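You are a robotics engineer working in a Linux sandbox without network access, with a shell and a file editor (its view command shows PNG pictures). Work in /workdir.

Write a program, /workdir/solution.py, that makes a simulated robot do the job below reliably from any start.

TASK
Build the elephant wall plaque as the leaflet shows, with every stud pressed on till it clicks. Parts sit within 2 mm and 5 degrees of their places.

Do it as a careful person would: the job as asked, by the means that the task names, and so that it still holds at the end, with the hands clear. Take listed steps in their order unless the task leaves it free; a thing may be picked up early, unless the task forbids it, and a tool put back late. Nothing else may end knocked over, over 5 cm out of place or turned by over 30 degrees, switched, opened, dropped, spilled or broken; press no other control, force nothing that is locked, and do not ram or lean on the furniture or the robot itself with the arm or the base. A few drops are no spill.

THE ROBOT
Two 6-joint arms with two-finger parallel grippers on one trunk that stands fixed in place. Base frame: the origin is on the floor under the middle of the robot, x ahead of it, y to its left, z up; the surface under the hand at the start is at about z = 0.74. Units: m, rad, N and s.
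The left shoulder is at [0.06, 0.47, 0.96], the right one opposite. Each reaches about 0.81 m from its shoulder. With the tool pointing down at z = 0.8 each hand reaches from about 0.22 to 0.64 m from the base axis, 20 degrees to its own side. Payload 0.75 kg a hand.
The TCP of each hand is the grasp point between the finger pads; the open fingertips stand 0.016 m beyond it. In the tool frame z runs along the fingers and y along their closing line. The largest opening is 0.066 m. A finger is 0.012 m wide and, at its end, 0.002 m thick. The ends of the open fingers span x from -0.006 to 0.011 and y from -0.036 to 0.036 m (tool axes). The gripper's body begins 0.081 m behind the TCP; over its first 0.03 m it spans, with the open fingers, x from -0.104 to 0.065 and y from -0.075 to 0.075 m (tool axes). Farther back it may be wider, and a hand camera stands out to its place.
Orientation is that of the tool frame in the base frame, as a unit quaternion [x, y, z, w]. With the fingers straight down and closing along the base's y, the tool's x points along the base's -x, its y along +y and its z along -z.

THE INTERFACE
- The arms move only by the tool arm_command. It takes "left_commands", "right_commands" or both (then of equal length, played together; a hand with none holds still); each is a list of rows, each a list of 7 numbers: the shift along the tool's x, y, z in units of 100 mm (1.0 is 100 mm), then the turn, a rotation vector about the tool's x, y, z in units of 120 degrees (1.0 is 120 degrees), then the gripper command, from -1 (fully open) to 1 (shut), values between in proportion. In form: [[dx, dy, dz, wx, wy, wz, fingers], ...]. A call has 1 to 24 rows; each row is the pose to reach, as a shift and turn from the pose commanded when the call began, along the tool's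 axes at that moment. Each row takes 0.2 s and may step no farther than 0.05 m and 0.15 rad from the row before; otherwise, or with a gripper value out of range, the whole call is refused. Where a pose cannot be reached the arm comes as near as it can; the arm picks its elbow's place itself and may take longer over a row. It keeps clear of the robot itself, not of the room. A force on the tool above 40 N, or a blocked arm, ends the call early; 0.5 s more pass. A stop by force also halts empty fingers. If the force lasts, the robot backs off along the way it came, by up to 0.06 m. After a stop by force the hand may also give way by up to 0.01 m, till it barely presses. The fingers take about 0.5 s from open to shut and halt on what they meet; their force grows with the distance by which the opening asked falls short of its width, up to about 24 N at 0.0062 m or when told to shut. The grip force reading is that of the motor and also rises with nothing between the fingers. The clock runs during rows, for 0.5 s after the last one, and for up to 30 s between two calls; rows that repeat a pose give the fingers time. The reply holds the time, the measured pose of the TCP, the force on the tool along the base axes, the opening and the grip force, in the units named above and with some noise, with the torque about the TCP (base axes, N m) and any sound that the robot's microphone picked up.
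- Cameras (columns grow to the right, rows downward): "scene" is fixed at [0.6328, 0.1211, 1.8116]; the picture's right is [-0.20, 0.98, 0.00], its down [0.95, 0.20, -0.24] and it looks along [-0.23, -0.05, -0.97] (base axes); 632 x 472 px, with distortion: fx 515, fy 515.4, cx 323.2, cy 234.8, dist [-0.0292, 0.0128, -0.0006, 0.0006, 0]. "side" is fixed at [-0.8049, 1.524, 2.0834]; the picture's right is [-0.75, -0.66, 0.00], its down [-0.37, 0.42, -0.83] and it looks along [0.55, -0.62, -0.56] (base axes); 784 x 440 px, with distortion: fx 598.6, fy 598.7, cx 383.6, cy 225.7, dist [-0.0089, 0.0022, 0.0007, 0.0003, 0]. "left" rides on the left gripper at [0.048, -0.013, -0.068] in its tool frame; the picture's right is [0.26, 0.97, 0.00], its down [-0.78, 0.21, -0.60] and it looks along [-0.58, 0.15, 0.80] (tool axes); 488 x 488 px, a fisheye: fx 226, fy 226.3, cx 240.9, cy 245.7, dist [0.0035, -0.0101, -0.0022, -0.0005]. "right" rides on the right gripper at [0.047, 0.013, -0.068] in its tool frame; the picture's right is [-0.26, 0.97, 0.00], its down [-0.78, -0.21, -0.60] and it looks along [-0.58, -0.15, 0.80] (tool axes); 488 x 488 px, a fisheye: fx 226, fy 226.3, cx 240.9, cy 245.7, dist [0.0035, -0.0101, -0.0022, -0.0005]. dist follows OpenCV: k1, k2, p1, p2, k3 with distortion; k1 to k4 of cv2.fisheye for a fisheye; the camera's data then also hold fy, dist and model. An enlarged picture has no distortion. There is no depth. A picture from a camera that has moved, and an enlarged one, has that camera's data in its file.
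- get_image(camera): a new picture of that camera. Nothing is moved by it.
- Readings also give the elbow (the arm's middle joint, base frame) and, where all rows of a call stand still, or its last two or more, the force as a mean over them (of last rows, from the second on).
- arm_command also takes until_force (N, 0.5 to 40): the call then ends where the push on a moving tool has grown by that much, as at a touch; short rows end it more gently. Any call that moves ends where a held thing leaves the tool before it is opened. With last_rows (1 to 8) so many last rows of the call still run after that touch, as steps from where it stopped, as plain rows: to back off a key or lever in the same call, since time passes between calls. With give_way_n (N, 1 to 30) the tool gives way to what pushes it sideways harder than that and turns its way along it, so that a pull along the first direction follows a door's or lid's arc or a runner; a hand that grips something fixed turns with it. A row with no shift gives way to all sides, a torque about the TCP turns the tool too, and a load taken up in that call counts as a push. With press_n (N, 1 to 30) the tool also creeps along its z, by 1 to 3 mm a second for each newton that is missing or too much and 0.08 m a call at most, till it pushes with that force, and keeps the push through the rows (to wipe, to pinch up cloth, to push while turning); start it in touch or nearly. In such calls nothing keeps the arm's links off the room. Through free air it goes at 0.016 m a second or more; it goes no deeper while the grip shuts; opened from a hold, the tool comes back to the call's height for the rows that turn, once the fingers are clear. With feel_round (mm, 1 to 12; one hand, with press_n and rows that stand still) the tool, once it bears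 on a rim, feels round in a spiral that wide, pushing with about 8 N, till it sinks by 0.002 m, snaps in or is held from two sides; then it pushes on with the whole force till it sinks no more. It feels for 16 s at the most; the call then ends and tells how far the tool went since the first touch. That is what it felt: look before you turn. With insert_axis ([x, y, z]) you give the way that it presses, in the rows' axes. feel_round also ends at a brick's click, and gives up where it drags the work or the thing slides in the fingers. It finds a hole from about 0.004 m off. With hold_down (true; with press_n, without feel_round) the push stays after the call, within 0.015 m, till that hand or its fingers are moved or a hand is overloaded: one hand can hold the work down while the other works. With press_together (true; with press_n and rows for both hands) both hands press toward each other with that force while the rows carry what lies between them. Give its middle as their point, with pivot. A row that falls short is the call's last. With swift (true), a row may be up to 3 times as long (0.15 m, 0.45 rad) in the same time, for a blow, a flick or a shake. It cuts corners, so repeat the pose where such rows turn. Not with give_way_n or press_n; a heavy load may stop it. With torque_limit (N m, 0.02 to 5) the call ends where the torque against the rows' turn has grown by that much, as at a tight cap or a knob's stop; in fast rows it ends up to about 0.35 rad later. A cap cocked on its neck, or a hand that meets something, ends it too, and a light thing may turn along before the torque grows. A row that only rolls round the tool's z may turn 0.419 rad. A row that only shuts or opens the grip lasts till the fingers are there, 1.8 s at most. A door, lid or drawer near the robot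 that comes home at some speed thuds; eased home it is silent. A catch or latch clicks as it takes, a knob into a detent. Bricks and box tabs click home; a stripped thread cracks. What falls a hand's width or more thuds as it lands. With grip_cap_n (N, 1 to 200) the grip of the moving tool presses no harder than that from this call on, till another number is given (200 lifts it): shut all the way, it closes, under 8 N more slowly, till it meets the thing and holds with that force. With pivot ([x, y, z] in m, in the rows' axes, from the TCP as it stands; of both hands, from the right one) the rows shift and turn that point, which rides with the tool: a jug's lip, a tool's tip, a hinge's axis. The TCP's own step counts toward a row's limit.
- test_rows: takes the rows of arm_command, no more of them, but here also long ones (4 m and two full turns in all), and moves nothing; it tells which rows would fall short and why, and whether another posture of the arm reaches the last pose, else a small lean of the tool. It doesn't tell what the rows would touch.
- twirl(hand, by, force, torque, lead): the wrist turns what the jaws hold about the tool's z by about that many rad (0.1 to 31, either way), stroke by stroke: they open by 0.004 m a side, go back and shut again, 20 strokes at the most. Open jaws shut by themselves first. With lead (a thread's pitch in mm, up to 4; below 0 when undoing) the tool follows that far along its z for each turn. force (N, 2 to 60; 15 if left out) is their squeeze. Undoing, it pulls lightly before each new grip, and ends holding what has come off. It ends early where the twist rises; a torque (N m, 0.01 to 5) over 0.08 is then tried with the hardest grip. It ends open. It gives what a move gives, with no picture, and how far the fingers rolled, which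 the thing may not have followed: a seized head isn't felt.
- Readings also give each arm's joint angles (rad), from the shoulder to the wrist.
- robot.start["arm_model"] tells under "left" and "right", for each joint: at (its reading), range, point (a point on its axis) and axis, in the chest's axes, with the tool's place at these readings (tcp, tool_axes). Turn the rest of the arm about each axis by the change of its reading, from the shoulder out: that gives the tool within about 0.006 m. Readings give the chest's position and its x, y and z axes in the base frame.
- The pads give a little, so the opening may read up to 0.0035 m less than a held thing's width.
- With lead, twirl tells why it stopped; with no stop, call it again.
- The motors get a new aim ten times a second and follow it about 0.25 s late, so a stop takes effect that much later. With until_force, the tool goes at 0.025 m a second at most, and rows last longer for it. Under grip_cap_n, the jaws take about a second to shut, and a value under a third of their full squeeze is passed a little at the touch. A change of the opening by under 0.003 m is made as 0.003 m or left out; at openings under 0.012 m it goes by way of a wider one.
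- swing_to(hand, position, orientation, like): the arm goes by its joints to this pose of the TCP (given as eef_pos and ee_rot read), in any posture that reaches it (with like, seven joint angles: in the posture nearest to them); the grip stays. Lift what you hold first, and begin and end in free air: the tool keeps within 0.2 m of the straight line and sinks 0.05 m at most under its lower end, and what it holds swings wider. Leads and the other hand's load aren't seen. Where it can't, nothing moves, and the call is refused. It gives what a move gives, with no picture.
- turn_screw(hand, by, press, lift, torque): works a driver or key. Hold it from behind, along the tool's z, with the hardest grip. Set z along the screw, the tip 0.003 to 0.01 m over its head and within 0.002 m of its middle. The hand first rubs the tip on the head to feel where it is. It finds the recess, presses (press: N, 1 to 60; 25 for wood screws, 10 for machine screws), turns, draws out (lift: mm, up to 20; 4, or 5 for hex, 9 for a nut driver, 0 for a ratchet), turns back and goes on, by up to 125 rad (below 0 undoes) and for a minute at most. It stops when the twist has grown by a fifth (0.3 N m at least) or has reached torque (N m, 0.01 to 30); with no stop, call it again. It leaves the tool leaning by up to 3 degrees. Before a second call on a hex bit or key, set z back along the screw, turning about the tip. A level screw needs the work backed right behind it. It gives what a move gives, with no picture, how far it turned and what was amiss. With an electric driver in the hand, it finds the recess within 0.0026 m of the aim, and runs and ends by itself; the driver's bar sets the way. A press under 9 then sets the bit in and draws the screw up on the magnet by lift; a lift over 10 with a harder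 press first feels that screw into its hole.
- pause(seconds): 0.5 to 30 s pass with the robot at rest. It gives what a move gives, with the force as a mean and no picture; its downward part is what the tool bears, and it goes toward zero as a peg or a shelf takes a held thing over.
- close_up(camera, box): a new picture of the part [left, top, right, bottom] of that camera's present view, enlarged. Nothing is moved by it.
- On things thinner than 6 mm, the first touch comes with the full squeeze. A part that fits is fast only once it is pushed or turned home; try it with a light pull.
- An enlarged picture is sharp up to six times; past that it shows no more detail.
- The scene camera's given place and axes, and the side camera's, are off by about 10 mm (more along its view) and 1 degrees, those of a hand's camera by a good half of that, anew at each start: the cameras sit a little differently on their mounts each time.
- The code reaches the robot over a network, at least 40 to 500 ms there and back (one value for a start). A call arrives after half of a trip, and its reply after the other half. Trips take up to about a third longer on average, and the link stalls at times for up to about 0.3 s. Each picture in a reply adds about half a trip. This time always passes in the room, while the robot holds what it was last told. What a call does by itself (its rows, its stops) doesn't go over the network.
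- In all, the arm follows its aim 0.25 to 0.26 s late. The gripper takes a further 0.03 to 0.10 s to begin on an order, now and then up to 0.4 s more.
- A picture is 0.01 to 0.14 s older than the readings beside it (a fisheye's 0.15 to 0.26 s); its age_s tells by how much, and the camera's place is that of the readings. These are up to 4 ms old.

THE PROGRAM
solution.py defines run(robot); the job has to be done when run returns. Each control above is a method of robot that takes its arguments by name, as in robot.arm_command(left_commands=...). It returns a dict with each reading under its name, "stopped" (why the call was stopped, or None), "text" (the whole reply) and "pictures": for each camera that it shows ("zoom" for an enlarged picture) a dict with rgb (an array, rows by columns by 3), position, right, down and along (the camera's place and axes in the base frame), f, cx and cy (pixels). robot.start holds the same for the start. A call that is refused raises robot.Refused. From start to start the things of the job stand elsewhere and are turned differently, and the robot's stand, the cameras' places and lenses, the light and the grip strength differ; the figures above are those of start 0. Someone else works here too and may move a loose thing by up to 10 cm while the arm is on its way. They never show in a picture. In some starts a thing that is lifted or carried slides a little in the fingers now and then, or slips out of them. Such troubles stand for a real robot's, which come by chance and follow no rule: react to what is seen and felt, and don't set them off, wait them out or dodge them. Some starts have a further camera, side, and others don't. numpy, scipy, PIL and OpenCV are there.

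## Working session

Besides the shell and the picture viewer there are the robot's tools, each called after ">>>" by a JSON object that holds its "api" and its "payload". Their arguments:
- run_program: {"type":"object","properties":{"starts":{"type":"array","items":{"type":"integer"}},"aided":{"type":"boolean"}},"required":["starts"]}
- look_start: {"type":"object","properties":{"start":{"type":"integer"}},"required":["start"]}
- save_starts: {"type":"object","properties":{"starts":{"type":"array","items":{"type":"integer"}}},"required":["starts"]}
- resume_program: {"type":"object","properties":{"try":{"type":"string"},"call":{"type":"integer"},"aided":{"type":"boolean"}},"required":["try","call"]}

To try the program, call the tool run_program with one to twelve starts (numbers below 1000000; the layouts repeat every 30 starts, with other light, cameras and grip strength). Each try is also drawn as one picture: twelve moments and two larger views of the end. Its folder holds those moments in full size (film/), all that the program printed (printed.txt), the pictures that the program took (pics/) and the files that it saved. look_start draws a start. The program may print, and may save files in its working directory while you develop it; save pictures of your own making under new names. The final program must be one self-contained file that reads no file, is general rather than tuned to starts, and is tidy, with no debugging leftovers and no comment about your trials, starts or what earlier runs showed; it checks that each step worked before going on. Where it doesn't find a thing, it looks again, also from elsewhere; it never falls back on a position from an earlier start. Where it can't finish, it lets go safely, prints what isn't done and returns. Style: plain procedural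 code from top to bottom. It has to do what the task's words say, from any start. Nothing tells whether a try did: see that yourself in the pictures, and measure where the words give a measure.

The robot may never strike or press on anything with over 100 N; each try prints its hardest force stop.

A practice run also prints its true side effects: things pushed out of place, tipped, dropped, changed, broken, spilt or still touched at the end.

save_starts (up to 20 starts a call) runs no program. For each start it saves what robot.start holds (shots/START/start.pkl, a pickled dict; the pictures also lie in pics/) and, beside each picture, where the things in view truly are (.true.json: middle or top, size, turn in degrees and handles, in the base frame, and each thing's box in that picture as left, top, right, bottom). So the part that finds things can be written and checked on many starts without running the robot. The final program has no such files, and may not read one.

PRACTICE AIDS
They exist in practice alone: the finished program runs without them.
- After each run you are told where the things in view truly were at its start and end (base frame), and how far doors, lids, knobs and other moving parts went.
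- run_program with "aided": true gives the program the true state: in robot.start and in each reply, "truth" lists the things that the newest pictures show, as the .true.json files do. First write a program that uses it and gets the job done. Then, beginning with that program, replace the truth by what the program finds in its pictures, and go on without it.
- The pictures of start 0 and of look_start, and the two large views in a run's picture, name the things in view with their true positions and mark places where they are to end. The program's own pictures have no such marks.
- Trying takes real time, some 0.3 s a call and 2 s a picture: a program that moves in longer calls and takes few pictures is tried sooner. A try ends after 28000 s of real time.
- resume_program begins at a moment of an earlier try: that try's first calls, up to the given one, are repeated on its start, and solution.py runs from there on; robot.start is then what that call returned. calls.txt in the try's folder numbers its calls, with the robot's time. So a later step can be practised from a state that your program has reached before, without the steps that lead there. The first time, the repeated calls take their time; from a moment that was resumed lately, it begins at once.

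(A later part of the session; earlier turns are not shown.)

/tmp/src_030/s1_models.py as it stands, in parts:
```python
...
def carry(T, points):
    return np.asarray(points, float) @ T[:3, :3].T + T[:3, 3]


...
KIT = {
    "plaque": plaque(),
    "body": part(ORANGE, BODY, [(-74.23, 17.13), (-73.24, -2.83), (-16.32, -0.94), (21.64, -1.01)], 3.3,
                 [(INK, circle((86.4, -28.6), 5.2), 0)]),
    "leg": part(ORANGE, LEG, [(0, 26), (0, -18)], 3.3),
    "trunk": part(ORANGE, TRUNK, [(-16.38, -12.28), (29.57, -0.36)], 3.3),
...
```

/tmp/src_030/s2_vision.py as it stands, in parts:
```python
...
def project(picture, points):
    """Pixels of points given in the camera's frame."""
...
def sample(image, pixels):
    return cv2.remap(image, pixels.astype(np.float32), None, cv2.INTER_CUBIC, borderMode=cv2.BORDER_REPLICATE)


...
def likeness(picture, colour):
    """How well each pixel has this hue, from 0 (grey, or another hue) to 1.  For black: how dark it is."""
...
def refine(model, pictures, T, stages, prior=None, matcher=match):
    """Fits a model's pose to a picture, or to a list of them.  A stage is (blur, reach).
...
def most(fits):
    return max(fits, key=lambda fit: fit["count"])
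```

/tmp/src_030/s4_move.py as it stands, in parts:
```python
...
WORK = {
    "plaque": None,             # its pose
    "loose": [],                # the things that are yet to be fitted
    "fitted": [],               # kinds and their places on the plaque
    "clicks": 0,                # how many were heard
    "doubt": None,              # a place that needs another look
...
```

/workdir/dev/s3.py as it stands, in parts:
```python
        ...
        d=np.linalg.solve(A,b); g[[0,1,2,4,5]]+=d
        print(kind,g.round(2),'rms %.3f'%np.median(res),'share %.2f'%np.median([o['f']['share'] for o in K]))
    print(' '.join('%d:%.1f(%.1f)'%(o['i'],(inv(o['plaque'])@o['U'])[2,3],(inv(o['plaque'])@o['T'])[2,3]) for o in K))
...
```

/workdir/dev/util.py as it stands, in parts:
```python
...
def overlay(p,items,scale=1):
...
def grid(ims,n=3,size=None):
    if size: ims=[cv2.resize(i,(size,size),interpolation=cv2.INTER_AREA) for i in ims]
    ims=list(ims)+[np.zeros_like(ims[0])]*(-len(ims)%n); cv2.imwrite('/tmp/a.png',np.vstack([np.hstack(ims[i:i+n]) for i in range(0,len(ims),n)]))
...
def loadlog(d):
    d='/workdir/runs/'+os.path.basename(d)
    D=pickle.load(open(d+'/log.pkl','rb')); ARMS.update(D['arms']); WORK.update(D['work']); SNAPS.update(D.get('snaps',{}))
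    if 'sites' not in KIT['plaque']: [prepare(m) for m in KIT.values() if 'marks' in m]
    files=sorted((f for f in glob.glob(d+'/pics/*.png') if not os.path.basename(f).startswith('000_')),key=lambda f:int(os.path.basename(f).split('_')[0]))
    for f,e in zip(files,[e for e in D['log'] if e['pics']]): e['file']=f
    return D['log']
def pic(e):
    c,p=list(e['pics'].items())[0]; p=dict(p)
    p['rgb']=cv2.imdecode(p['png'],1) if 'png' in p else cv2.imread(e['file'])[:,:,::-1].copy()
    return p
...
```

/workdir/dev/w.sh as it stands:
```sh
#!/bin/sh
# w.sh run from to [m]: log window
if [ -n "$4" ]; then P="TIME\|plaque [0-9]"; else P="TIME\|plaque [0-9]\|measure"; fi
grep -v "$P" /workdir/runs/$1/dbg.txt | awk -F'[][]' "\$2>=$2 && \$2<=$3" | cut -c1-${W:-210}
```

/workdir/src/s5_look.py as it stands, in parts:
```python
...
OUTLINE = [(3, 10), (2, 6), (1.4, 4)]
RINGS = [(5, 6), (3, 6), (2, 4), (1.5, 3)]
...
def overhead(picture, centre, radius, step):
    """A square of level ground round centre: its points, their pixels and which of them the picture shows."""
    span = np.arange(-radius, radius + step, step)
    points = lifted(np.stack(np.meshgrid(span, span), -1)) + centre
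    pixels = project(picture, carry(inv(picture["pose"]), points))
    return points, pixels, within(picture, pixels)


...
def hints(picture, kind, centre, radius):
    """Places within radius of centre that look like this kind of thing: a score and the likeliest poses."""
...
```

>>> {"api": "run_program", "payload": {"starts": [4,0,12,14,15,19,8,31,33,35,37,43], "aided": true}}

```text
start 4: the program ran to its end; ended at 1655 s after 1320 calls; force stops 0; side effects: none; picture: runs/030_start4/film.png
truly, at the start (base frame, m): elephant plaque middle [0.473, 0.103, 0.765], turned -85.0 degrees; elephant body middle [0.327, 0.444, 0.75], turned -92.0 degrees; elephant trunk middle [0.429, 0.504, 0.75], turned -92.0 degrees; red howdah middle [0.537, -0.149, 0.75], turned -94.0 degrees; elephant head middle [0.426, 0.38, 0.75], turned -92.0 degrees; saddle cloth middle [0.676, 0.385, 0.745], turned -98.0 degrees; elephant ear middle [0.534, 0.401, 0.75], turned -12.0 degrees; elephant leg middle [0.343, -0.117, 0.75], turned -94.0 degrees; elephant leg middle [0.339, -0.172, 0.75], turned -94.0 degrees; elephant leg middle [0.335, -0.228, 0.75], turned -94.0 degrees; elephant leg middle [0.33, -0.284, 0.75], turned -94.0 degrees; mirror stud middle [0.465, -0.1, 0.75], turned 165.0 degrees; mirror stud middle [0.459, -0.146, 0.75], turned -71.0 degrees; mirror stud middle [0.478, -0.224, 0.75], turned 147.0 degrees; mirror stud middle [0.456, -0.259, 0.75], turned -94.0 degrees; mirror stud middle [0.453, -0.301, 0.75], turned -94.0 degrees
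truly, at the end (base frame, m): elephant plaque middle [0.433, 0.104, 0.765], turned -86.0 degrees; elephant body middle [0.441, 0.066, 0.758], turned -86.0 degrees; elephant trunk middle [0.452, 0.203, 0.758], turned -85.0 degrees; red howdah middle [0.499, 0.069, 0.758], turned -87.0 degrees; elephant head middle [0.445, 0.159, 0.768], turned -85.0 degrees; saddle cloth middle [0.448, 0.066, 0.768], turned -86.0 degrees; elephant ear middle [0.444, 0.137, 0.778], turned -87.0 degrees; elephant leg middle [0.384, 0.129, 0.758], turned -95.0 degrees; elephant leg middle [0.389, 0.045, 0.758], turned -84.0 degrees; elephant leg middle [0.394, 0.005, 0.758], turned -76.0 degrees; elephant leg middle [0.386, 0.089, 0.758], turned -88.0 degrees; mirror stud middle [0.44, 0.084, 0.779], turned 164.0 degrees; mirror stud middle [0.454, 0.143, 0.789], turned -2.0 degrees; mirror stud middle [0.443, 0.046, 0.779], turned -86.0 degrees; mirror stud middle [0.438, 0.218, 0.769], turned 100.0 degrees; mirror stud middle [0.499, 0.069, 0.769], turned -85.0 degrees
Trying again: the body isn't where it was.
Trying again: the fingers have missed the mirror stud.
Trying again: a tray's rim is in the way beside the mirror stud.
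The plaque is built.

start 0: the program ran to its end; ended at 2149 s after 1327 calls; force stops 0; side effects: none; picture: runs/030_start0/film.png
truly, at the start (base frame, m): elephant plaque middle [0.438, 0.108, 0.765], turned -89.0 degrees; elephant body middle [0.272, 0.463, 0.75], turned -84.0 degrees; elephant trunk middle [0.366, 0.534, 0.75], turned -84.0 degrees; red howdah middle [0.482, -0.125, 0.75], turned -9.0 degrees; elephant head middle [0.378, 0.411, 0.75], turned -84.0 degrees; saddle cloth middle [0.604, 0.491, 0.745], turned -138.0 degrees; elephant ear middle [0.482, 0.421, 0.75], turned -84.0 degrees; elephant leg middle [0.305, -0.146, 0.75], turned -81.0 degrees; elephant leg middle [0.315, -0.201, 0.75], turned -81.0 degrees; elephant leg middle [0.324, -0.256, 0.75], turned -81.0 degrees; elephant leg middle [0.333, -0.311, 0.75], turned -81.0 degrees; mirror stud middle [0.427, -0.127, 0.75], turned -81.0 degrees; mirror stud middle [0.435, -0.17, 0.75], turned -81.0 degrees; mirror stud middle [0.469, -0.204, 0.75], turned -9.0 degrees; mirror stud middle [0.449, -0.257, 0.75], turned -81.0 degrees; mirror stud middle [0.456, -0.298, 0.75], turned -81.0 degrees
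truly, at the end (base frame, m): elephant plaque middle [0.438, 0.107, 0.765], turned -89.0 degrees; elephant body middle [0.444, 0.069, 0.758], turned -89.0 degrees; elephant trunk middle [0.463, 0.205, 0.758], turned -89.0 degrees; red howdah middle [0.502, 0.069, 0.758], turned -89.0 degrees; elephant head middle [0.453, 0.162, 0.768], turned -89.0 degrees; saddle cloth middle [0.451, 0.068, 0.768], turned -89.0 degrees; elephant ear middle [0.451, 0.14, 0.778], turned -89.0 degrees; elephant leg middle [0.39, 0.136, 0.758], turned -98.0 degrees; elephant leg middle [0.393, 0.011, 0.758], turned -80.0 degrees; elephant leg middle [0.391, 0.051, 0.758], turned -87.0 degrees; elephant leg middle [0.39, 0.095, 0.758], turned -91.0 degrees; mirror stud middle [0.444, 0.087, 0.779], turned -60.0 degrees; mirror stud middle [0.502, 0.069, 0.769], turned -46.0 degrees; mirror stud middle [0.444, 0.049, 0.779], turned -80.0 degrees; mirror stud middle [0.45, 0.221, 0.769], turned 90.0 degrees; mirror stud middle [0.461, 0.145, 0.789], turned 57.0 degrees
Trying again: the right arm didn't get to its goal (stopped in row 5 (right hand): the held thing left the tool; the commanded pose is now the measured one).
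The plaque is built.

start 12: the program ran to its end; ended at 1296 s after 1104 calls; force stops 0; side effects: none; picture: runs/030_start12/film.png
truly, at the start (base frame, m): elephant plaque middle [0.386, 0.053, 0.765], turned -14.0 degrees; elephant body middle [0.275, 0.405, 0.75], turned -86.0 degrees; elephant trunk middle [0.371, 0.474, 0.75], turned -86.0 degrees; red howdah middle [0.494, -0.186, 0.75], turned -91.0 degrees; elephant head middle [0.379, 0.35, 0.75], turned -86.0 degrees; saddle cloth middle [0.637, 0.343, 0.745], turned 125.0 degrees; elephant ear middle [0.645, 0.456, 0.745], turned 175.0 degrees; elephant leg middle [0.299, -0.163, 0.75], turned -91.0 degrees; elephant leg middle [0.298, -0.219, 0.75], turned -91.0 degrees; elephant leg middle [0.296, -0.275, 0.75], turned -91.0 degrees; elephant leg middle [0.295, -0.331, 0.75], turned -91.0 degrees; mirror stud middle [0.432, -0.196, 0.75], turned -146.0 degrees; mirror stud middle [0.464, -0.272, 0.75], turned 175.0 degrees; mirror stud middle [0.42, -0.256, 0.75], turned -91.0 degrees; mirror stud middle [0.419, -0.3, 0.75], turned -91.0 degrees; mirror stud middle [0.418, -0.342, 0.75], turned -91.0 degrees
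truly, at the end (base frame, m): elephant plaque middle [0.386, 0.05, 0.765], turned -13.0 degrees; elephant body middle [0.424, 0.047, 0.758], turned -13.0 degrees; elephant trunk middle [0.297, 0.098, 0.758], turned -13.0 degrees; red howdah middle [0.438, 0.104, 0.758], turned -13.0 degrees; elephant head middle [0.336, 0.079, 0.768], turned -13.0 degrees; saddle cloth middle [0.426, 0.054, 0.768], turned -13.0 degrees; elephant ear middle [0.357, 0.07, 0.778], turned -13.0 degrees; elephant leg middle [0.429, -0.009, 0.758], turned -11.0 degrees; elephant leg middle [0.346, 0.011, 0.758], turned -22.0 degrees; elephant leg middle [0.468, -0.016, 0.758], turned -3.0 degrees; elephant leg middle [0.386, 0.001, 0.758], turned -15.0 degrees; mirror stud middle [0.443, 0.043, 0.779], turned 159.0 degrees; mirror stud middle [0.406, 0.051, 0.779], turned -5.0 degrees; mirror stud middle [0.438, 0.103, 0.769], turned 49.0 degrees; mirror stud middle [0.354, 0.082, 0.789], turned -87.0 degrees; mirror stud middle [0.278, 0.089, 0.769], turned -15.0 degrees
The plaque is built.

start 14: the program ran to its end; ended at 1653 s after 1330 calls; force stops 0; side effects: none; picture: runs/030_start14/film.png
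truly, at the start (base frame, m): elephant plaque middle [0.39, 0.177, 0.765], turned 81.0 degrees; elephant body middle [0.245, 0.49, 0.75], turned -90.0 degrees; elephant trunk middle [0.345, 0.552, 0.75], turned -90.0 degrees; red howdah middle [0.458, -0.095, 0.75], turned -86.0 degrees; elephant head middle [0.345, 0.428, 0.75], turned -90.0 degrees; saddle cloth middle [0.588, 0.431, 0.745], turned 29.0 degrees; elephant ear middle [0.447, 0.464, 0.75], turned -124.0 degrees; elephant leg middle [0.262, -0.091, 0.75], turned -86.0 degrees; elephant leg middle [0.266, -0.147, 0.75], turned -86.0 degrees; elephant leg middle [0.27, -0.203, 0.75], turned -86.0 degrees; elephant leg middle [0.274, -0.259, 0.75], turned -86.0 degrees; mirror stud middle [0.434, -0.149, 0.75], turned 148.0 degrees; mirror stud middle [0.353, -0.136, 0.75], turned -91.0 degrees; mirror stud middle [0.391, -0.172, 0.75], turned -86.0 degrees; mirror stud middle [0.394, -0.216, 0.75], turned -86.0 degrees; mirror stud middle [0.397, -0.257, 0.75], turned -86.0 degrees
truly, at the end (base frame, m): elephant plaque middle [0.39, 0.177, 0.765], turned 81.0 degrees; elephant body middle [0.391, 0.216, 0.758], turned 81.0 degrees; elephant trunk middle [0.35, 0.085, 0.758], turned 81.0 degrees; red howdah middle [0.333, 0.225, 0.758], turned 81.0 degrees; elephant head middle [0.366, 0.126, 0.768], turned 81.0 degrees; saddle cloth middle [0.384, 0.218, 0.768], turned 81.0 degrees; elephant ear middle [0.372, 0.147, 0.778], turned 80.0 degrees; elephant leg middle [0.433, 0.141, 0.758], turned 72.0 degrees; elephant leg middle [0.439, 0.182, 0.758], turned 79.0 degrees; elephant leg middle [0.446, 0.225, 0.758], turned 83.0 degrees; elephant leg middle [0.45, 0.264, 0.758], turned 91.0 degrees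; mirror stud middle [0.393, 0.235, 0.779], turned 156.0 degrees; mirror stud middle [0.359, 0.067, 0.769], turned -75.0 degrees; mirror stud middle [0.333, 0.225, 0.769], turned -66.0 degrees; mirror stud middle [0.388, 0.198, 0.779], turned -55.0 degrees; mirror stud middle [0.361, 0.143, 0.789], turned 33.0 degrees
Trying again: a tray's rim is in the way beside the yellow stud.
The plaque is built.

start 15: the program ran to its end; ended at 1659 s after 1337 calls; force stops 0; side effects: none; picture: runs/030_start15/film.png
truly, at the start (base frame, m): elephant plaque middle [0.409, 0.081, 0.765], turned 93.0 degrees; elephant body middle [0.276, 0.411, 0.75], turned -89.0 degrees; elephant trunk middle [0.374, 0.476, 0.75], turned -89.0 degrees; red howdah middle [0.503, -0.189, 0.75], turned -82.0 degrees; elephant head middle [0.378, 0.352, 0.75], turned -89.0 degrees; saddle cloth middle [0.658, 0.387, 0.745], turned 74.0 degrees; elephant ear middle [0.497, 0.368, 0.75], turned -79.0 degrees; elephant leg middle [0.307, -0.2, 0.75], turned -82.0 degrees; elephant leg middle [0.315, -0.256, 0.75], turned -82.0 degrees; elephant leg middle [0.324, -0.311, 0.75], turned -82.0 degrees; elephant leg middle [0.332, -0.367, 0.75], turned -82.0 degrees; mirror stud middle [0.424, -0.232, 0.75], turned -93.0 degrees; mirror stud middle [0.392, -0.252, 0.75], turned -43.0 degrees; mirror stud middle [0.443, -0.271, 0.75], turned -82.0 degrees; mirror stud middle [0.449, -0.314, 0.75], turned -82.0 degrees; mirror stud middle [0.455, -0.356, 0.75], turned -82.0 degrees
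truly, at the end (base frame, m): elephant plaque middle [0.407, 0.081, 0.765], turned 94.0 degrees; elephant body middle [0.399, 0.119, 0.758], turned 93.0 degrees; elephant trunk middle [0.387, -0.018, 0.758], turned 94.0 degrees; red howdah middle [0.341, 0.116, 0.758], turned 94.0 degrees; elephant head middle [0.394, 0.026, 0.768], turned 94.0 degrees; saddle cloth middle [0.392, 0.119, 0.768], turned 94.0 degrees; elephant ear middle [0.396, 0.048, 0.778], turned 94.0 degrees; elephant leg middle [0.456, 0.055, 0.758], turned 84.0 degrees; elephant leg middle [0.451, 0.14, 0.758], turned 95.0 degrees; elephant leg middle [0.454, 0.096, 0.758], turned 92.0 degrees; elephant leg middle [0.447, 0.179, 0.758], turned 104.0 degrees; mirror stud middle [0.4, 0.101, 0.779], turned -68.0 degrees; mirror stud middle [0.398, 0.139, 0.779], turned 164.0 degrees; mirror stud middle [0.4, -0.034, 0.769], turned 132.0 degrees; mirror stud middle [0.341, 0.116, 0.769], turned -78.0 degrees; mirror stud middle [0.386, 0.042, 0.789], turned -96.0 degrees
The plaque is built.

start 19: the program ran to its end; ended at 1972 s after 1503 calls; force stops 0; side effects: none; picture: runs/030_start19/film.png
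truly, at the start (base frame, m): elephant plaque middle [0.366, 0.116, 0.765], turned -99.0 degrees; elephant body middle [0.218, 0.461, 0.75], turned -95.0 degrees; elephant trunk middle [0.323, 0.514, 0.75], turned -95.0 degrees; red howdah middle [0.456, -0.152, 0.75], turned -96.0 degrees; elephant head middle [0.312, 0.39, 0.75], turned -95.0 degrees; saddle cloth middle [0.54, 0.42, 0.745], turned 59.0 degrees; elephant ear middle [0.438, 0.403, 0.75], turned -75.0 degrees; elephant leg middle [0.263, -0.115, 0.75], turned -96.0 degrees; elephant leg middle [0.258, -0.171, 0.75], turned -96.0 degrees; elephant leg middle [0.252, -0.227, 0.75], turned -96.0 degrees; elephant leg middle [0.247, -0.282, 0.75], turned -96.0 degrees; mirror stud middle [0.403, -0.108, 0.75], turned -126.0 degrees; mirror stud middle [0.373, -0.192, 0.75], turned 146.0 degrees; mirror stud middle [0.438, -0.208, 0.75], turned -43.0 degrees; mirror stud middle [0.373, -0.26, 0.75], turned -96.0 degrees; mirror stud middle [0.369, -0.302, 0.75], turned -96.0 degrees
truly, at the end (base frame, m): elephant plaque middle [0.413, 0.075, 0.765], turned -111.0 degrees; elephant body middle [0.405, 0.037, 0.758], turned -111.0 degrees; elephant trunk middle [0.473, 0.157, 0.758], turned -111.0 degrees; red howdah middle [0.459, 0.016, 0.758], turned -111.0 degrees; elephant head middle [0.448, 0.119, 0.768], turned -111.0 degrees; saddle cloth middle [0.411, 0.034, 0.768], turned -111.0 degrees; elephant ear middle [0.438, 0.1, 0.778], turned -111.0 degrees; elephant leg middle [0.364, 0.081, 0.758], turned -113.0 degrees; elephant leg middle [0.38, 0.119, 0.758], turned -120.0 degrees; elephant leg middle [0.349, 0.04, 0.758], turned -109.0 degrees; elephant leg middle [0.337, 0.003, 0.758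], turned -101.0 degrees; mirror stud middle [0.398, 0.019, 0.779], turned -131.0 degrees; mirror stud middle [0.449, 0.102, 0.789], turned 37.0 degrees; mirror stud middle [0.411, 0.054, 0.779], turned 115.0 degrees; mirror stud middle [0.459, 0.016, 0.769], turned 147.0 degrees; mirror stud middle [0.467, 0.176, 0.769], turned -121.0 degrees
Trying again: the body has slipped.
Trying again: the left arm didn't get to its goal (stopped in row 16 (left hand): the held thing left the tool; the commanded pose is now the measured one).
Trying again: the body isn't where it was.
Trying again: the head isn't where it was.
Trying again: the mirror stud isn't where it was.
Trying again: the mirror stud isn't where it was.
The plaque is built.

start 8: the program ran to its end; ended at 1482 s after 1212 calls; force stops 0; side effects: none; picture: runs/030_start8/film.png
truly, at the start (base frame, m): elephant plaque middle [0.426, 0.1, 0.765], turned -86.0 degrees; elephant body middle [0.277, 0.415, 0.75], turned -81.0 degrees; elephant trunk middle [0.366, 0.493, 0.75], turned -81.0 degrees; red howdah middle [0.476, -0.135, 0.75], turned -84.0 degrees; elephant head middle [0.386, 0.37, 0.75], turned -81.0 degrees; saddle cloth middle [0.649, 0.425, 0.745], turned 41.0 degrees; elephant ear middle [0.501, 0.352, 0.75], turned 113.0 degrees; elephant leg middle [0.28, -0.14, 0.75], turned -84.0 degrees; elephant leg middle [0.286, -0.195, 0.75], turned -84.0 degrees; elephant leg middle [0.293, -0.251, 0.75], turned -84.0 degrees; elephant leg middle [0.299, -0.306, 0.75], turned -84.0 degrees; mirror stud middle [0.403, -0.127, 0.75], turned -84.0 degrees; mirror stud middle [0.404, -0.202, 0.75], turned -108.0 degrees; mirror stud middle [0.476, -0.194, 0.75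], turned -20.0 degrees; mirror stud middle [0.418, -0.258, 0.75], turned -84.0 degrees; mirror stud middle [0.423, -0.3, 0.75], turned -84.0 degrees
truly, at the end (base frame, m): elephant plaque middle [0.426, 0.1, 0.765], turned -86.0 degrees; elephant body middle [0.435, 0.063, 0.758], turned -86.0 degrees; elephant trunk middle [0.445, 0.2, 0.758], turned -85.0 degrees; red howdah middle [0.493, 0.066, 0.758], turned -87.0 degrees; elephant head middle [0.439, 0.156, 0.768], turned -86.0 degrees; saddle cloth middle [0.442, 0.062, 0.768], turned -86.0 degrees; elephant ear middle [0.438, 0.134, 0.778], turned -86.0 degrees; elephant leg middle [0.38, 0.085, 0.758], turned -87.0 degrees; elephant leg middle [0.377, 0.126, 0.758], turned -95.0 degrees; elephant leg middle [0.388, 0.002, 0.758], turned -76.0 degrees; elephant leg middle [0.382, 0.042, 0.758], turned -84.0 degrees; mirror stud middle [0.493, 0.066, 0.769], turned -51.0 degrees; mirror stud middle [0.447, 0.14, 0.789], turned 56.0 degrees; mirror stud middle [0.434, 0.081, 0.779], turned -2.0 degrees; mirror stud middle [0.436, 0.043, 0.779], turned -158.0 degrees; mirror stud middle [0.432, 0.215, 0.769], turned 7.0 degrees
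Trying again: a tray's rim is in the way beside the ear.
The plaque is built.

start 31: the program ran to its end; ended at 2278 s after 1356 calls; force stops 0; side effects: none; picture: runs/030_start31/film.png
truly, at the start (base frame, m): elephant plaque middle [0.391, 0.116, 0.765], turned 102.0 degrees; elephant body middle [0.337, 0.442, 0.75], turned -89.0 degrees; elephant trunk middle [0.435, 0.506, 0.75], turned -89.0 degrees; red howdah middle [0.553, -0.132, 0.75], turned -89.0 degrees; elephant head middle [0.438, 0.382, 0.75], turned -89.0 degrees; saddle cloth middle [0.531, 0.482, 0.75], turned -112.0 degrees; elephant ear middle [0.691, 0.377, 0.745], turned -16.0 degrees; elephant leg middle [0.358, -0.119, 0.75], turned -89.0 degrees; elephant leg middle [0.345, -0.166, 0.75], turned -89.0 degrees; elephant leg middle [0.36, -0.231, 0.75], turned -89.0 degrees; elephant leg middle [0.361, -0.287, 0.75], turned -89.0 degrees; mirror stud middle [0.481, -0.118, 0.75], turned -89.0 degrees; mirror stud middle [0.482, -0.162, 0.75], turned -89.0 degrees; mirror stud middle [0.515, -0.209, 0.75], turned -80.0 degrees; mirror stud middle [0.484, -0.25, 0.75], turned -89.0 degrees; mirror stud middle [0.485, -0.292, 0.75], turned -89.0 degrees
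truly, at the end (base frame, m): elephant plaque middle [0.39, 0.115, 0.765], turned 102.0 degrees; elephant body middle [0.376, 0.151, 0.758], turned 102.0 degrees; elephant trunk middle [0.384, 0.014, 0.758], turned 102.0 degrees; red howdah middle [0.319, 0.14, 0.758], turned 102.0 degrees; elephant head middle [0.384, 0.059, 0.768], turned 102.0 degrees; saddle cloth middle [0.369, 0.15, 0.768], turned 102.0 degrees; elephant ear middle [0.383, 0.08, 0.778], turned 102.0 degrees; elephant leg middle [0.425, 0.179, 0.758], turned 104.0 degrees; elephant leg middle [0.434, 0.136, 0.758], turned 100.0 degrees; elephant leg middle [0.415, 0.218, 0.758], turned 112.0 degrees; elephant leg middle [0.442, 0.096, 0.758], turned 93.0 degrees; mirror stud middle [0.372, 0.171, 0.779], turned -147.0 degrees; mirror stud middle [0.319, 0.14, 0.769], turned -71.0 degrees; mirror stud middle [0.399, 0.001, 0.769], turned 10.0 degrees; mirror stud middle [0.374, 0.073, 0.789], turned 17.0 degrees; mirror stud middle [0.38, 0.134, 0.779], turned 45.0 degrees
Trying again: a tray's rim is in the way beside the body.
Trying again: the trunk isn't where it was.
Trying again: a tray's rim is in the way beside the ear.
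The plaque is built.

start 33: the program ran to its end; ended at 1722 s after 1446 calls; force stops 0; side effects: none; picture: runs/030_start33/film.png
truly, at the start (base frame, m): elephant plaque middle [0.397, 0.086, 0.765], turned -95.0 degrees; elephant body middle [0.292, 0.418, 0.75], turned -89.0 degrees; elephant trunk middle [0.391, 0.481, 0.75], turned -89.0 degrees; red howdah middle [0.493, -0.192, 0.75], turned -88.0 degrees; elephant head middle [0.393, 0.357, 0.75], turned -89.0 degrees; saddle cloth middle [0.502, 0.376, 0.75], turned -64.0 degrees; elephant ear middle [0.657, 0.392, 0.745], turned -152.0 degrees; elephant leg middle [0.298, -0.181, 0.75], turned -88.0 degrees; elephant leg middle [0.299, -0.237, 0.75], turned -88.0 degrees; elephant leg middle [0.301, -0.293, 0.75], turned -88.0 degrees; elephant leg middle [0.303, -0.349, 0.75], turned -88.0 degrees; mirror stud middle [0.421, -0.178, 0.75], turned -88.0 degrees; mirror stud middle [0.434, -0.224, 0.75], turned -61.0 degrees; mirror stud middle [0.466, -0.267, 0.75], turned -26.0 degrees; mirror stud middle [0.425, -0.31, 0.75], turned -88.0 degrees; mirror stud middle [0.427, -0.352, 0.75], turned -88.0 degrees
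truly, at the end (base frame, m): elephant plaque middle [0.393, 0.09, 0.765], turned -97.0 degrees; elephant body middle [0.394, 0.051, 0.758], turned -98.0 degrees; elephant trunk middle [0.432, 0.183, 0.758], turned -97.0 degrees; red howdah middle [0.452, 0.042, 0.758], turned -97.0 degrees; elephant head middle [0.417, 0.141, 0.768], turned -98.0 degrees; saddle cloth middle [0.401, 0.05, 0.768], turned -98.0 degrees; elephant ear middle [0.411, 0.12, 0.778], turned -98.0 degrees; elephant leg middle [0.345, 0.084, 0.758], turned -99.0 degrees; elephant leg middle [0.336, 0.002, 0.758], turned -87.0 degrees; elephant leg middle [0.339, 0.041, 0.758], turned -96.0 degrees; elephant leg middle [0.35, 0.125, 0.758], turned -107.0 degrees; mirror stud middle [0.396, 0.069, 0.779], turned 24.0 degrees; mirror stud middle [0.451, 0.043, 0.769], turned 57.0 degrees; mirror stud middle [0.422, 0.201, 0.769], turned -107.0 degrees; mirror stud middle [0.391, 0.031, 0.779], turned -3.0 degrees; mirror stud middle [0.422, 0.124, 0.789], turned 57.0 degrees
Trying again: the leg isn't where it was.
Trying again: a tray's rim is in the way beside the ear.
Trying again: the mirror stud isn't where it was.
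The plaque is built.

start 35: the program ran to its end; ended at 4486 s after 3013 calls; force stops 1, the hardest at 40 N; side effects: none; picture: runs/030_start35/film.png
truly, at the start (base frame, m): elephant plaque middle [0.47, 0.121, 0.765], turned -73.0 degrees; elephant body middle [0.372, 0.441, 0.75], turned -84.0 degrees; elephant trunk middle [0.465, 0.513, 0.75], turned -84.0 degrees; red howdah middle [0.609, -0.114, 0.75], turned -110.0 degrees; elephant head middle [0.478, 0.39, 0.75], turned -84.0 degrees; saddle cloth middle [0.746, 0.47, 0.745], turned 179.0 degrees; elephant ear middle [0.576, 0.455, 0.75], turned 115.0 degrees; elephant leg middle [0.39, -0.119, 0.75], turned 111.0 degrees; elephant leg middle [0.421, -0.184, 0.75], turned -87.0 degrees; elephant leg middle [0.424, -0.24, 0.75], turned -87.0 degrees; elephant leg middle [0.427, -0.296, 0.75], turned -87.0 degrees; mirror stud middle [0.541, -0.123, 0.75], turned -87.0 degrees; mirror stud middle [0.495, -0.165, 0.75], turned -168.0 degrees; mirror stud middle [0.546, -0.211, 0.75], turned -87.0 degrees; mirror stud middle [0.548, -0.255, 0.75], turned -87.0 degrees; mirror stud middle [0.55, -0.297, 0.75], turned -87.0 degrees
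truly, at the end (base frame, m): elephant plaque middle [0.433, 0.121, 0.765], turned -75.0 degrees; elephant body middle [0.448, 0.085, 0.758], turned -75.0 degrees; elephant trunk middle [0.433, 0.222, 0.758], turned -74.0 degrees; red howdah middle [0.505, 0.099, 0.758], turned -76.0 degrees; elephant head middle [0.435, 0.177, 0.768], turned -75.0 degrees; saddle cloth middle [0.455, 0.086, 0.768], turned -76.0 degrees; elephant ear middle [0.438, 0.156, 0.778], turned -74.0 degrees; elephant leg middle [0.38, 0.137, 0.758], turned -84.0 degrees; elephant leg middle [0.401, 0.055, 0.758], turned -73.0 degrees; elephant leg middle [0.413, 0.017, 0.758], turned -65.0 degrees; elephant leg middle [0.39, 0.097, 0.758], turned -77.0 degrees; mirror stud middle [0.541, -0.123, 0.75], turned -87.0 degrees; mirror stud middle [0.444, 0.103, 0.779], turned -51.0 degrees; mirror stud middle [0.446, 0.164, 0.789], turned 166.0 degrees; mirror stud middle [0.417, 0.234, 0.769], turned -94.0 degrees; mirror stud middle [0.505, 0.099, 0.769], turned -46.0 degrees
Trying again: no mirror stud is to be seen.
Trying again: no mirror stud is to be seen.
Trying again: no mirror stud is to be seen.
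Trying again: no mirror stud is to be seen.
Trying again: no mirror stud is to be seen.
Trying again: no mirror stud is to be seen.
Trying again: no mirror stud is to be seen.
Trying again: no mirror stud is to be seen.
Trying again: no mirror stud is to be seen.
Trying again: no mirror stud is to be seen.
Trying again: no mirror stud is to be seen.
Trying again: no mirror stud is to be seen.
Trying again: no mirror stud is to be seen.
Trying again: no mirror stud is to be seen.
Not fitted: mirror stud, black stud.

start 37: the program ran to its end; ended at 1934 s after 1468 calls; force stops 0; side effects: none; picture: runs/030_start37/film.png
truly, at the start (base frame, m): elephant plaque middle [0.476, 0.11, 0.765], turned 175.0 degrees; elephant body middle [0.393, 0.388, 0.75], turned -90.0 degrees; elephant trunk middle [0.493, 0.449, 0.75], turned -90.0 degrees; red howdah middle [0.592, -0.192, 0.75], turned -84.0 degrees; elephant head middle [0.493, 0.325, 0.75], turned -90.0 degrees; saddle cloth middle [0.708, 0.352, 0.745], turned -96.0 degrees; elephant ear middle [0.611, 0.434, 0.75], turned 130.0 degrees; elephant leg middle [0.395, -0.193, 0.75], turned -84.0 degrees; elephant leg middle [0.401, -0.249, 0.75], turned -84.0 degrees; elephant leg middle [0.406, -0.305, 0.75], turned -84.0 degrees; elephant leg middle [0.412, -0.361, 0.75], turned -84.0 degrees; mirror stud middle [0.505, -0.19, 0.75], turned 23.0 degrees; mirror stud middle [0.523, -0.227, 0.75], turned -84.0 degrees; mirror stud middle [0.527, -0.27, 0.75], turned -84.0 degrees; mirror stud middle [0.531, -0.314, 0.75], turned -84.0 degrees; mirror stud middle [0.535, -0.356, 0.75], turned -84.0 degrees
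truly, at the end (base frame, m): elephant plaque middle [0.434, 0.107, 0.765], turned 174.0 degrees; elephant body middle [0.396, 0.105, 0.758], turned 174.0 degrees; elephant trunk middle [0.529, 0.071, 0.758], turned 174.0 degrees; red howdah middle [0.389, 0.047, 0.758], turned 175.0 degrees; elephant head middle [0.487, 0.085, 0.768], turned 174.0 degrees; saddle cloth middle [0.394, 0.098, 0.768], turned 174.0 degrees; elephant ear middle [0.465, 0.09, 0.778], turned 176.0 degrees; elephant leg middle [0.384, 0.16, 0.758], turned 176.0 degrees; elephant leg middle [0.344, 0.161, 0.758], turned -176.0 degrees; elephant leg middle [0.468, 0.151, 0.758], turned 165.0 degrees; elephant leg middle [0.427, 0.156, 0.758], turned 173.0 degrees; mirror stud middle [0.376, 0.107, 0.779], turned 31.0 degrees; mirror stud middle [0.389, 0.047, 0.769], turned 31.0 degrees; mirror stud middle [0.546, 0.082, 0.769], turned 164.0 degrees; mirror stud middle [0.414, 0.103, 0.779], turned -157.0 degrees; mirror stud middle [0.47, 0.08, 0.789], turned 157.0 degrees
Trying again: the left arm didn't get to its goal (stopped in row 5 (left hand): the held thing left the tool; the commanded pose is now the measured one).
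The plaque is built.

start 43: the program ran to its end; ended at 1825 s after 1351 calls; force stops 0; side effects: none; picture: runs/030_start43/film.png
truly, at the start (base frame, m): elephant plaque middle [0.461, 0.124, 0.765], turned -78.0 degrees; elephant body middle [0.31, 0.444, 0.75], turned -92.0 degrees; elephant trunk middle [0.412, 0.503, 0.75], turned -92.0 degrees; red howdah middle [0.555, -0.122, 0.75], turned -86.0 degrees; elephant head middle [0.408, 0.379, 0.75], turned -92.0 degrees; saddle cloth middle [0.636, 0.501, 0.745], turned -10.0 degrees; elephant ear middle [0.517, 0.484, 0.75], turned -72.0 degrees; elephant leg middle [0.359, -0.118, 0.75], turned -86.0 degrees; elephant leg middle [0.352, -0.186, 0.75], turned -88.0 degrees; elephant leg middle [0.366, -0.23, 0.75], turned -86.0 degrees; elephant leg middle [0.37, -0.285, 0.75], turned -86.0 degrees; mirror stud middle [0.46, -0.153, 0.75], turned -149.0 degrees; mirror stud middle [0.483, -0.211, 0.75], turned -125.0 degrees; mirror stud middle [0.531, -0.193, 0.75], turned 128.0 degrees; mirror stud middle [0.491, -0.243, 0.75], turned -86.0 degrees; mirror stud middle [0.494, -0.285, 0.75], turned -86.0 degrees
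truly, at the end (base frame, m): elephant plaque middle [0.494, 0.103, 0.765], turned -81.0 degrees; elephant body middle [0.505, 0.067, 0.758], turned -81.0 degrees; elephant trunk middle [0.505, 0.203, 0.758], turned -81.0 degrees; red howdah middle [0.563, 0.074, 0.758], turned -82.0 degrees; elephant head middle [0.502, 0.16, 0.768], turned -81.0 degrees; saddle cloth middle [0.513, 0.066, 0.768], turned -82.0 degrees; elephant ear middle [0.502, 0.138, 0.778], turned -81.0 degrees; elephant leg middle [0.455, 0.041, 0.758], turned -79.0 degrees; elephant leg middle [0.449, 0.084, 0.758], turned -83.0 degrees; elephant leg middle [0.443, 0.125, 0.758], turned -90.0 degrees; elephant leg middle [0.464, 0.002, 0.758], turned -71.0 degrees; mirror stud middle [0.563, 0.074, 0.769], turned -140.0 degrees; mirror stud middle [0.503, 0.084, 0.779], turned -15.0 degrees; mirror stud middle [0.509, 0.047, 0.779], turned 165.0 degrees; mirror stud middle [0.49, 0.218, 0.769], turned 19.0 degrees; mirror stud middle [0.512, 0.144, 0.789], turned 72.0 degrees
Trying again: the left arm didn't get to its goal (stopped in row 5 (left hand): the held thing left the tool; the commanded pose is now the measured one).
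The plaque is built.
```

```bash
cd /workdir; cp -r src /tmp/src_030; for d in runs/029* runs/030*; do echo "$(basename $d) snaps $(grep -c 'HEARD.*snap' $d/dbg.txt) other: $(grep HEARD $d/dbg.txt | grep -v 'HEARD snap$' | cut -c1-60 | tr '\n' ';') $(tail -1 $d/dbg.txt)"; done; grep "survey\|STOPPED" runs/030_start35/dbg.txt | head -16 | cut -c1-200
```

```text
029_start10 snaps 10 other:  [1014] TIME 917 cpu 42 mem 308
029_start11 snaps 10 other:  [1069] TIME 882 cpu 45 mem 310
029_start16 snaps 10 other:  [1249] TIME 1308 cpu 47 mem 311
029_start18 snaps 10 other:  [1497] TIME 1346 cpu 61 mem 309
029_start2 snaps 10 other:  [1159] TIME 984 cpu 44 mem 311
029_start4 snaps 0 other:  [1464] TIME 1188 cpu 187 mem 314
029_start6 snaps 10 other:  [1325] TIME 1063 cpu 50 mem 312
029_start9 snaps 10 other:  [1493] TIME 1194 cpu 62 mem 311
030_start0 snaps 10 other:  [1327] TIME 1609 cpu 58 mem 316
030_start12 snaps 10 other:  [1104] TIME 1059 cpu 50 mem 315
030_start14 snaps 10 other:  [1330] TIME 1351 cpu 58 mem 311
030_start15 snaps 10 other:  [1337] TIME 1295 cpu 57 mem 311
030_start19 snaps 10 other:  [1503] TIME 1488 cpu 70 mem 311
030_start31 snaps 10 other:  [1356] TIME 1543 cpu 62 mem 314
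030_start33 snaps 10 other:  [1446] TIME 1334 cpu 65 mem 315
030_start35 snaps 8 other:  [3013] TIME 2813 cpu 148 mem 315
030_start37 snaps 10 other:  [1468] TIME 1516 cpu 67 mem 313
030_start4 snaps 10 other:  [1320] TIME 1268 cpu 58 mem 312
030_start43 snaps 10 other:  [1351] TIME 1367 cpu 64 mem 349
030_start8 snaps 10 other:  [1212] TIME 1197 cpu 53 mem 313
[30] survey left 200 ear0.86 hea0.83 bod0.59
[37] survey left 340 tru0.88 ear0.86 hea0.83 clo0.80 bod0.59
[45] survey left 480 tru0.88 ear0.86 hea0.83 clo0.80 bod0.59
[71] survey right 200 tru0.88 how0.87 ear0.86 hea0.83 leg0.80 clo0.80 leg0.78 bod0.59 yel0.83 yel0.79 mir0.67 mir0.58 mir0.53 yel0.53 bla0.44
[74] survey right 340 leg0.88 tru0.88 how0.87 ear0.86 hea0.83 leg0.81 leg0.80 clo0.80 leg0.73 bod0.59 yel0.83 yel0.79 yel0.78 mir0.67 mir0.58 mir0.54 mir0.53 yel0.53 bla0.44
[76] survey right 480 leg0.88 tru0.88 how0.87 ear0.86 hea0.83 leg0.81 leg0.80 clo0.80 leg0.73 bod0.59 yel0.83 yel0.79 yel0.78 mir0.67 mir0.58 mir0.54 mir0.53 yel0.53 bla0.44
[1085] STOPPED stopped in row 2 (left hand): the force on the tool passed its limit at 40 N (the readings are from after the stop); the commanded pose is now the measured one
[1175] survey left 200 bla0.44
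[1178] survey left 340 bla0.44
[1185] survey left 480 bla0.44
[1190] survey right 200 bla0.44
[1193] survey right 340 bla0.44
[1201] survey right 480 bla0.44
[1208] survey left 120 bla0.44
[1214] survey left 270 bla0.44
[1221] survey left 420 bla0.44
```

View /workdir/runs/030_start35/film.png

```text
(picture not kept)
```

```bash
cd /workdir/dev; cat > t_.py <<'EOF'
from util import *
L=loadlog("030_start35"); ims=[]
for t in WORK["loose"]: print(t["kind"],t["T"][:3,3],t["merit"])
T=WORK["loose"][0]["T"]
for i in list(range(64,77))+list(range(1186,1202)):
    e=L[i-1]
    if not e["pics"]: continue
    p=pic(e)
    pts,px,shown=overhead(p,T[:3,3],25,0.33)
    if shown.mean()>0.9:
        im=sample(p["rgb"],px)[...,::-1].copy(); cv2.putText(im,str(i),(2,14),0,.5,(0,0,255),1); ims.append(im)
grid(ims,8)
EOF
python t_.py; cd ..; W=250 sh dev/w.sh 030_start35 1060 1092
```

```text
black stud [ 553.18 -119.39  763.11] 0.43972582250419134
[1062] sink s510 8.4/1.0/2 7.2/1.5/2 5.3/2.8/3 5.1/2.0/3 5.2/1.2/2 5.6/1.2/1 5.6/0.7/2 5.6/0.2/2 2.0/0.4/3 0.8/0.2/4 -0.1/0.3/4
[1067] CHECK mirror stud [1.05] [0.2]
[1067] push on 0.7 lean 17
[1079] sink s535 10.2/1.4/2 4.9/2.4/3 2.4/2.9/2 3.0/2.3/2 2.7/0.8/2 1.7/1.3/4 1.7/1.4/2 1.6/1.4/3 1.5/1.7/2 1.4/1.6/2 1.2/1.7/4 1.2/1.8/5
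[1085] HEARD snap
[1085] press 0.1(-0.4,1.4)8N 0.2(-0.6,2.1)11N 0.7(-0.7,2.2)14N 0.9(-0.7,2.2)17N 1.0(-0.7,2.3)21N 0.3(-2.0,2.4)1N
[1088] PLAN mirror stud right 4.0 -9.0 [132.  -88.   10.7   0.    0.    0. ] at [-4.  0.] -0
```

View /tmp/a.png

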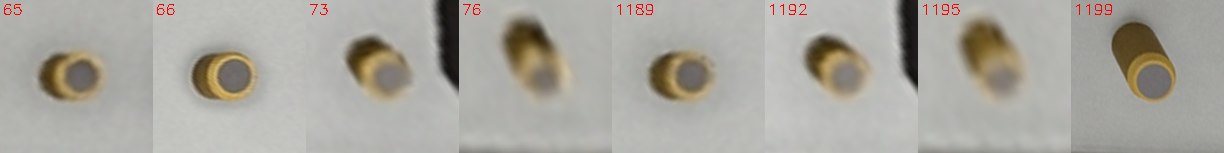

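```bash
cd /workdir/dev; cat > t_.py <<'EOF'
from util import *
L=loadlog("030_start35"); ims=[]
T=WORK["loose"][0]["T"]; WORK["fitted"]=[]
for i in (65,66,1189,1192,1199):
    e=L[i-1]; p=pic(e); WORK["plaque"]=e["plaque"]
    for kind in ("mirror stud","black stud"):
        for score,poses in hints(p,kind,T[:3,3],20):
            fit = most(refine(KIT[kind], p, P, OUTLINE, (P, (8, 8, 4, 0.005, 0.005, 0.2)), match_outline) for P in poses)
            f2 = refine(KIT[kind], p, fit["T"], RINGS, (poses[0], (8, 8, 4, 0.005, 0.005, 1e-4)), match_rings)
            print(i,kind,"%.2f"%score,poses[0][:3,3].round(),"share %.2f"%(fit["count"]/len(KIT[kind]["outward"])),fit["T"][:3,3].round(),"rings %d %.2f"%(f2["count"],f2["share"]),f2["T"][:3,3].round())
            if i in (66,1199):
                px=project(p,carry(inv(p["pose"]),T[:3,3])).astype(int); x,y=np.clip(px,60,428)
                fit["outline"]=1
                ims.append(overlay(p,[(KIT[kind],fit)],2)[2*y-120:2*y+120,2*x-120:2*x+120])
                ims.append(cv2.resize(np.repeat((255*likeness(p,KIT[kind]["colour"])).astype(np.uint8)[y-60:y+60,x-60:x+60,None],3,2),(240,240)))
grid(ims,4)
EOF
python t_.py
```

```text
65 mirror stud 0.34 [ 554. -119.  762.] share 0.59 [ 557. -119.  762.] rings 0 0.00 [ 557. -119.  762.]
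65 mirror stud 0.12 [ 540. -119.  762.] share 0.10 [ 538. -119.  761.] rings 0 0.00 [ 538. -119.  761.]
65 black stud 0.35 [ 549. -119.  762.] share 0.94 [ 554. -119.  763.] rings 0 0.00 [ 554. -119.  763.]
66 mirror stud 0.40 [ 554. -119.  762.] share 0.78 [ 557. -119.  761.] rings 99 0.68 [ 556. -120.  761.]
66 mirror stud 0.12 [ 540. -122.  762.] share 0.08 [ 538. -123.  761.] rings 58 0.36 [ 547. -119.  763.]
66 black stud 0.34 [ 549. -120.  762.] share 0.79 [ 553. -119.  763.] rings 62 0.56 [ 554. -121.  763.]
1189 mirror stud 0.32 [ 554. -119.  762.] share 0.51 [ 557. -120.  762.] rings 0 0.00 [ 557. -120.  762.]
1189 black stud 0.37 [ 549. -120.  762.] share 0.96 [ 553. -120.  763.] rings 0 0.00 [ 553. -120.  763.]
1192 mirror stud 0.30 [ 554. -120.  762.] share 0.34 [ 557. -117.  762.] rings 0 0.00 [ 557. -117.  762.]
1192 black stud 0.38 [ 549. -125.  762.] share 0.90 [ 554. -120.  763.] rings 0 0.00 [ 554. -120.  763.]
1199 mirror stud 0.39 [ 555. -117.  762.] share 1.00 [ 557. -114.  760.] rings 93 0.78 [ 556. -116.  762.]
1199 black stud 0.50 [ 549. -129.  762.] share 0.00 [ 549. -129.  762.] rings 22 0.25 [ 550. -128.  762.]
```

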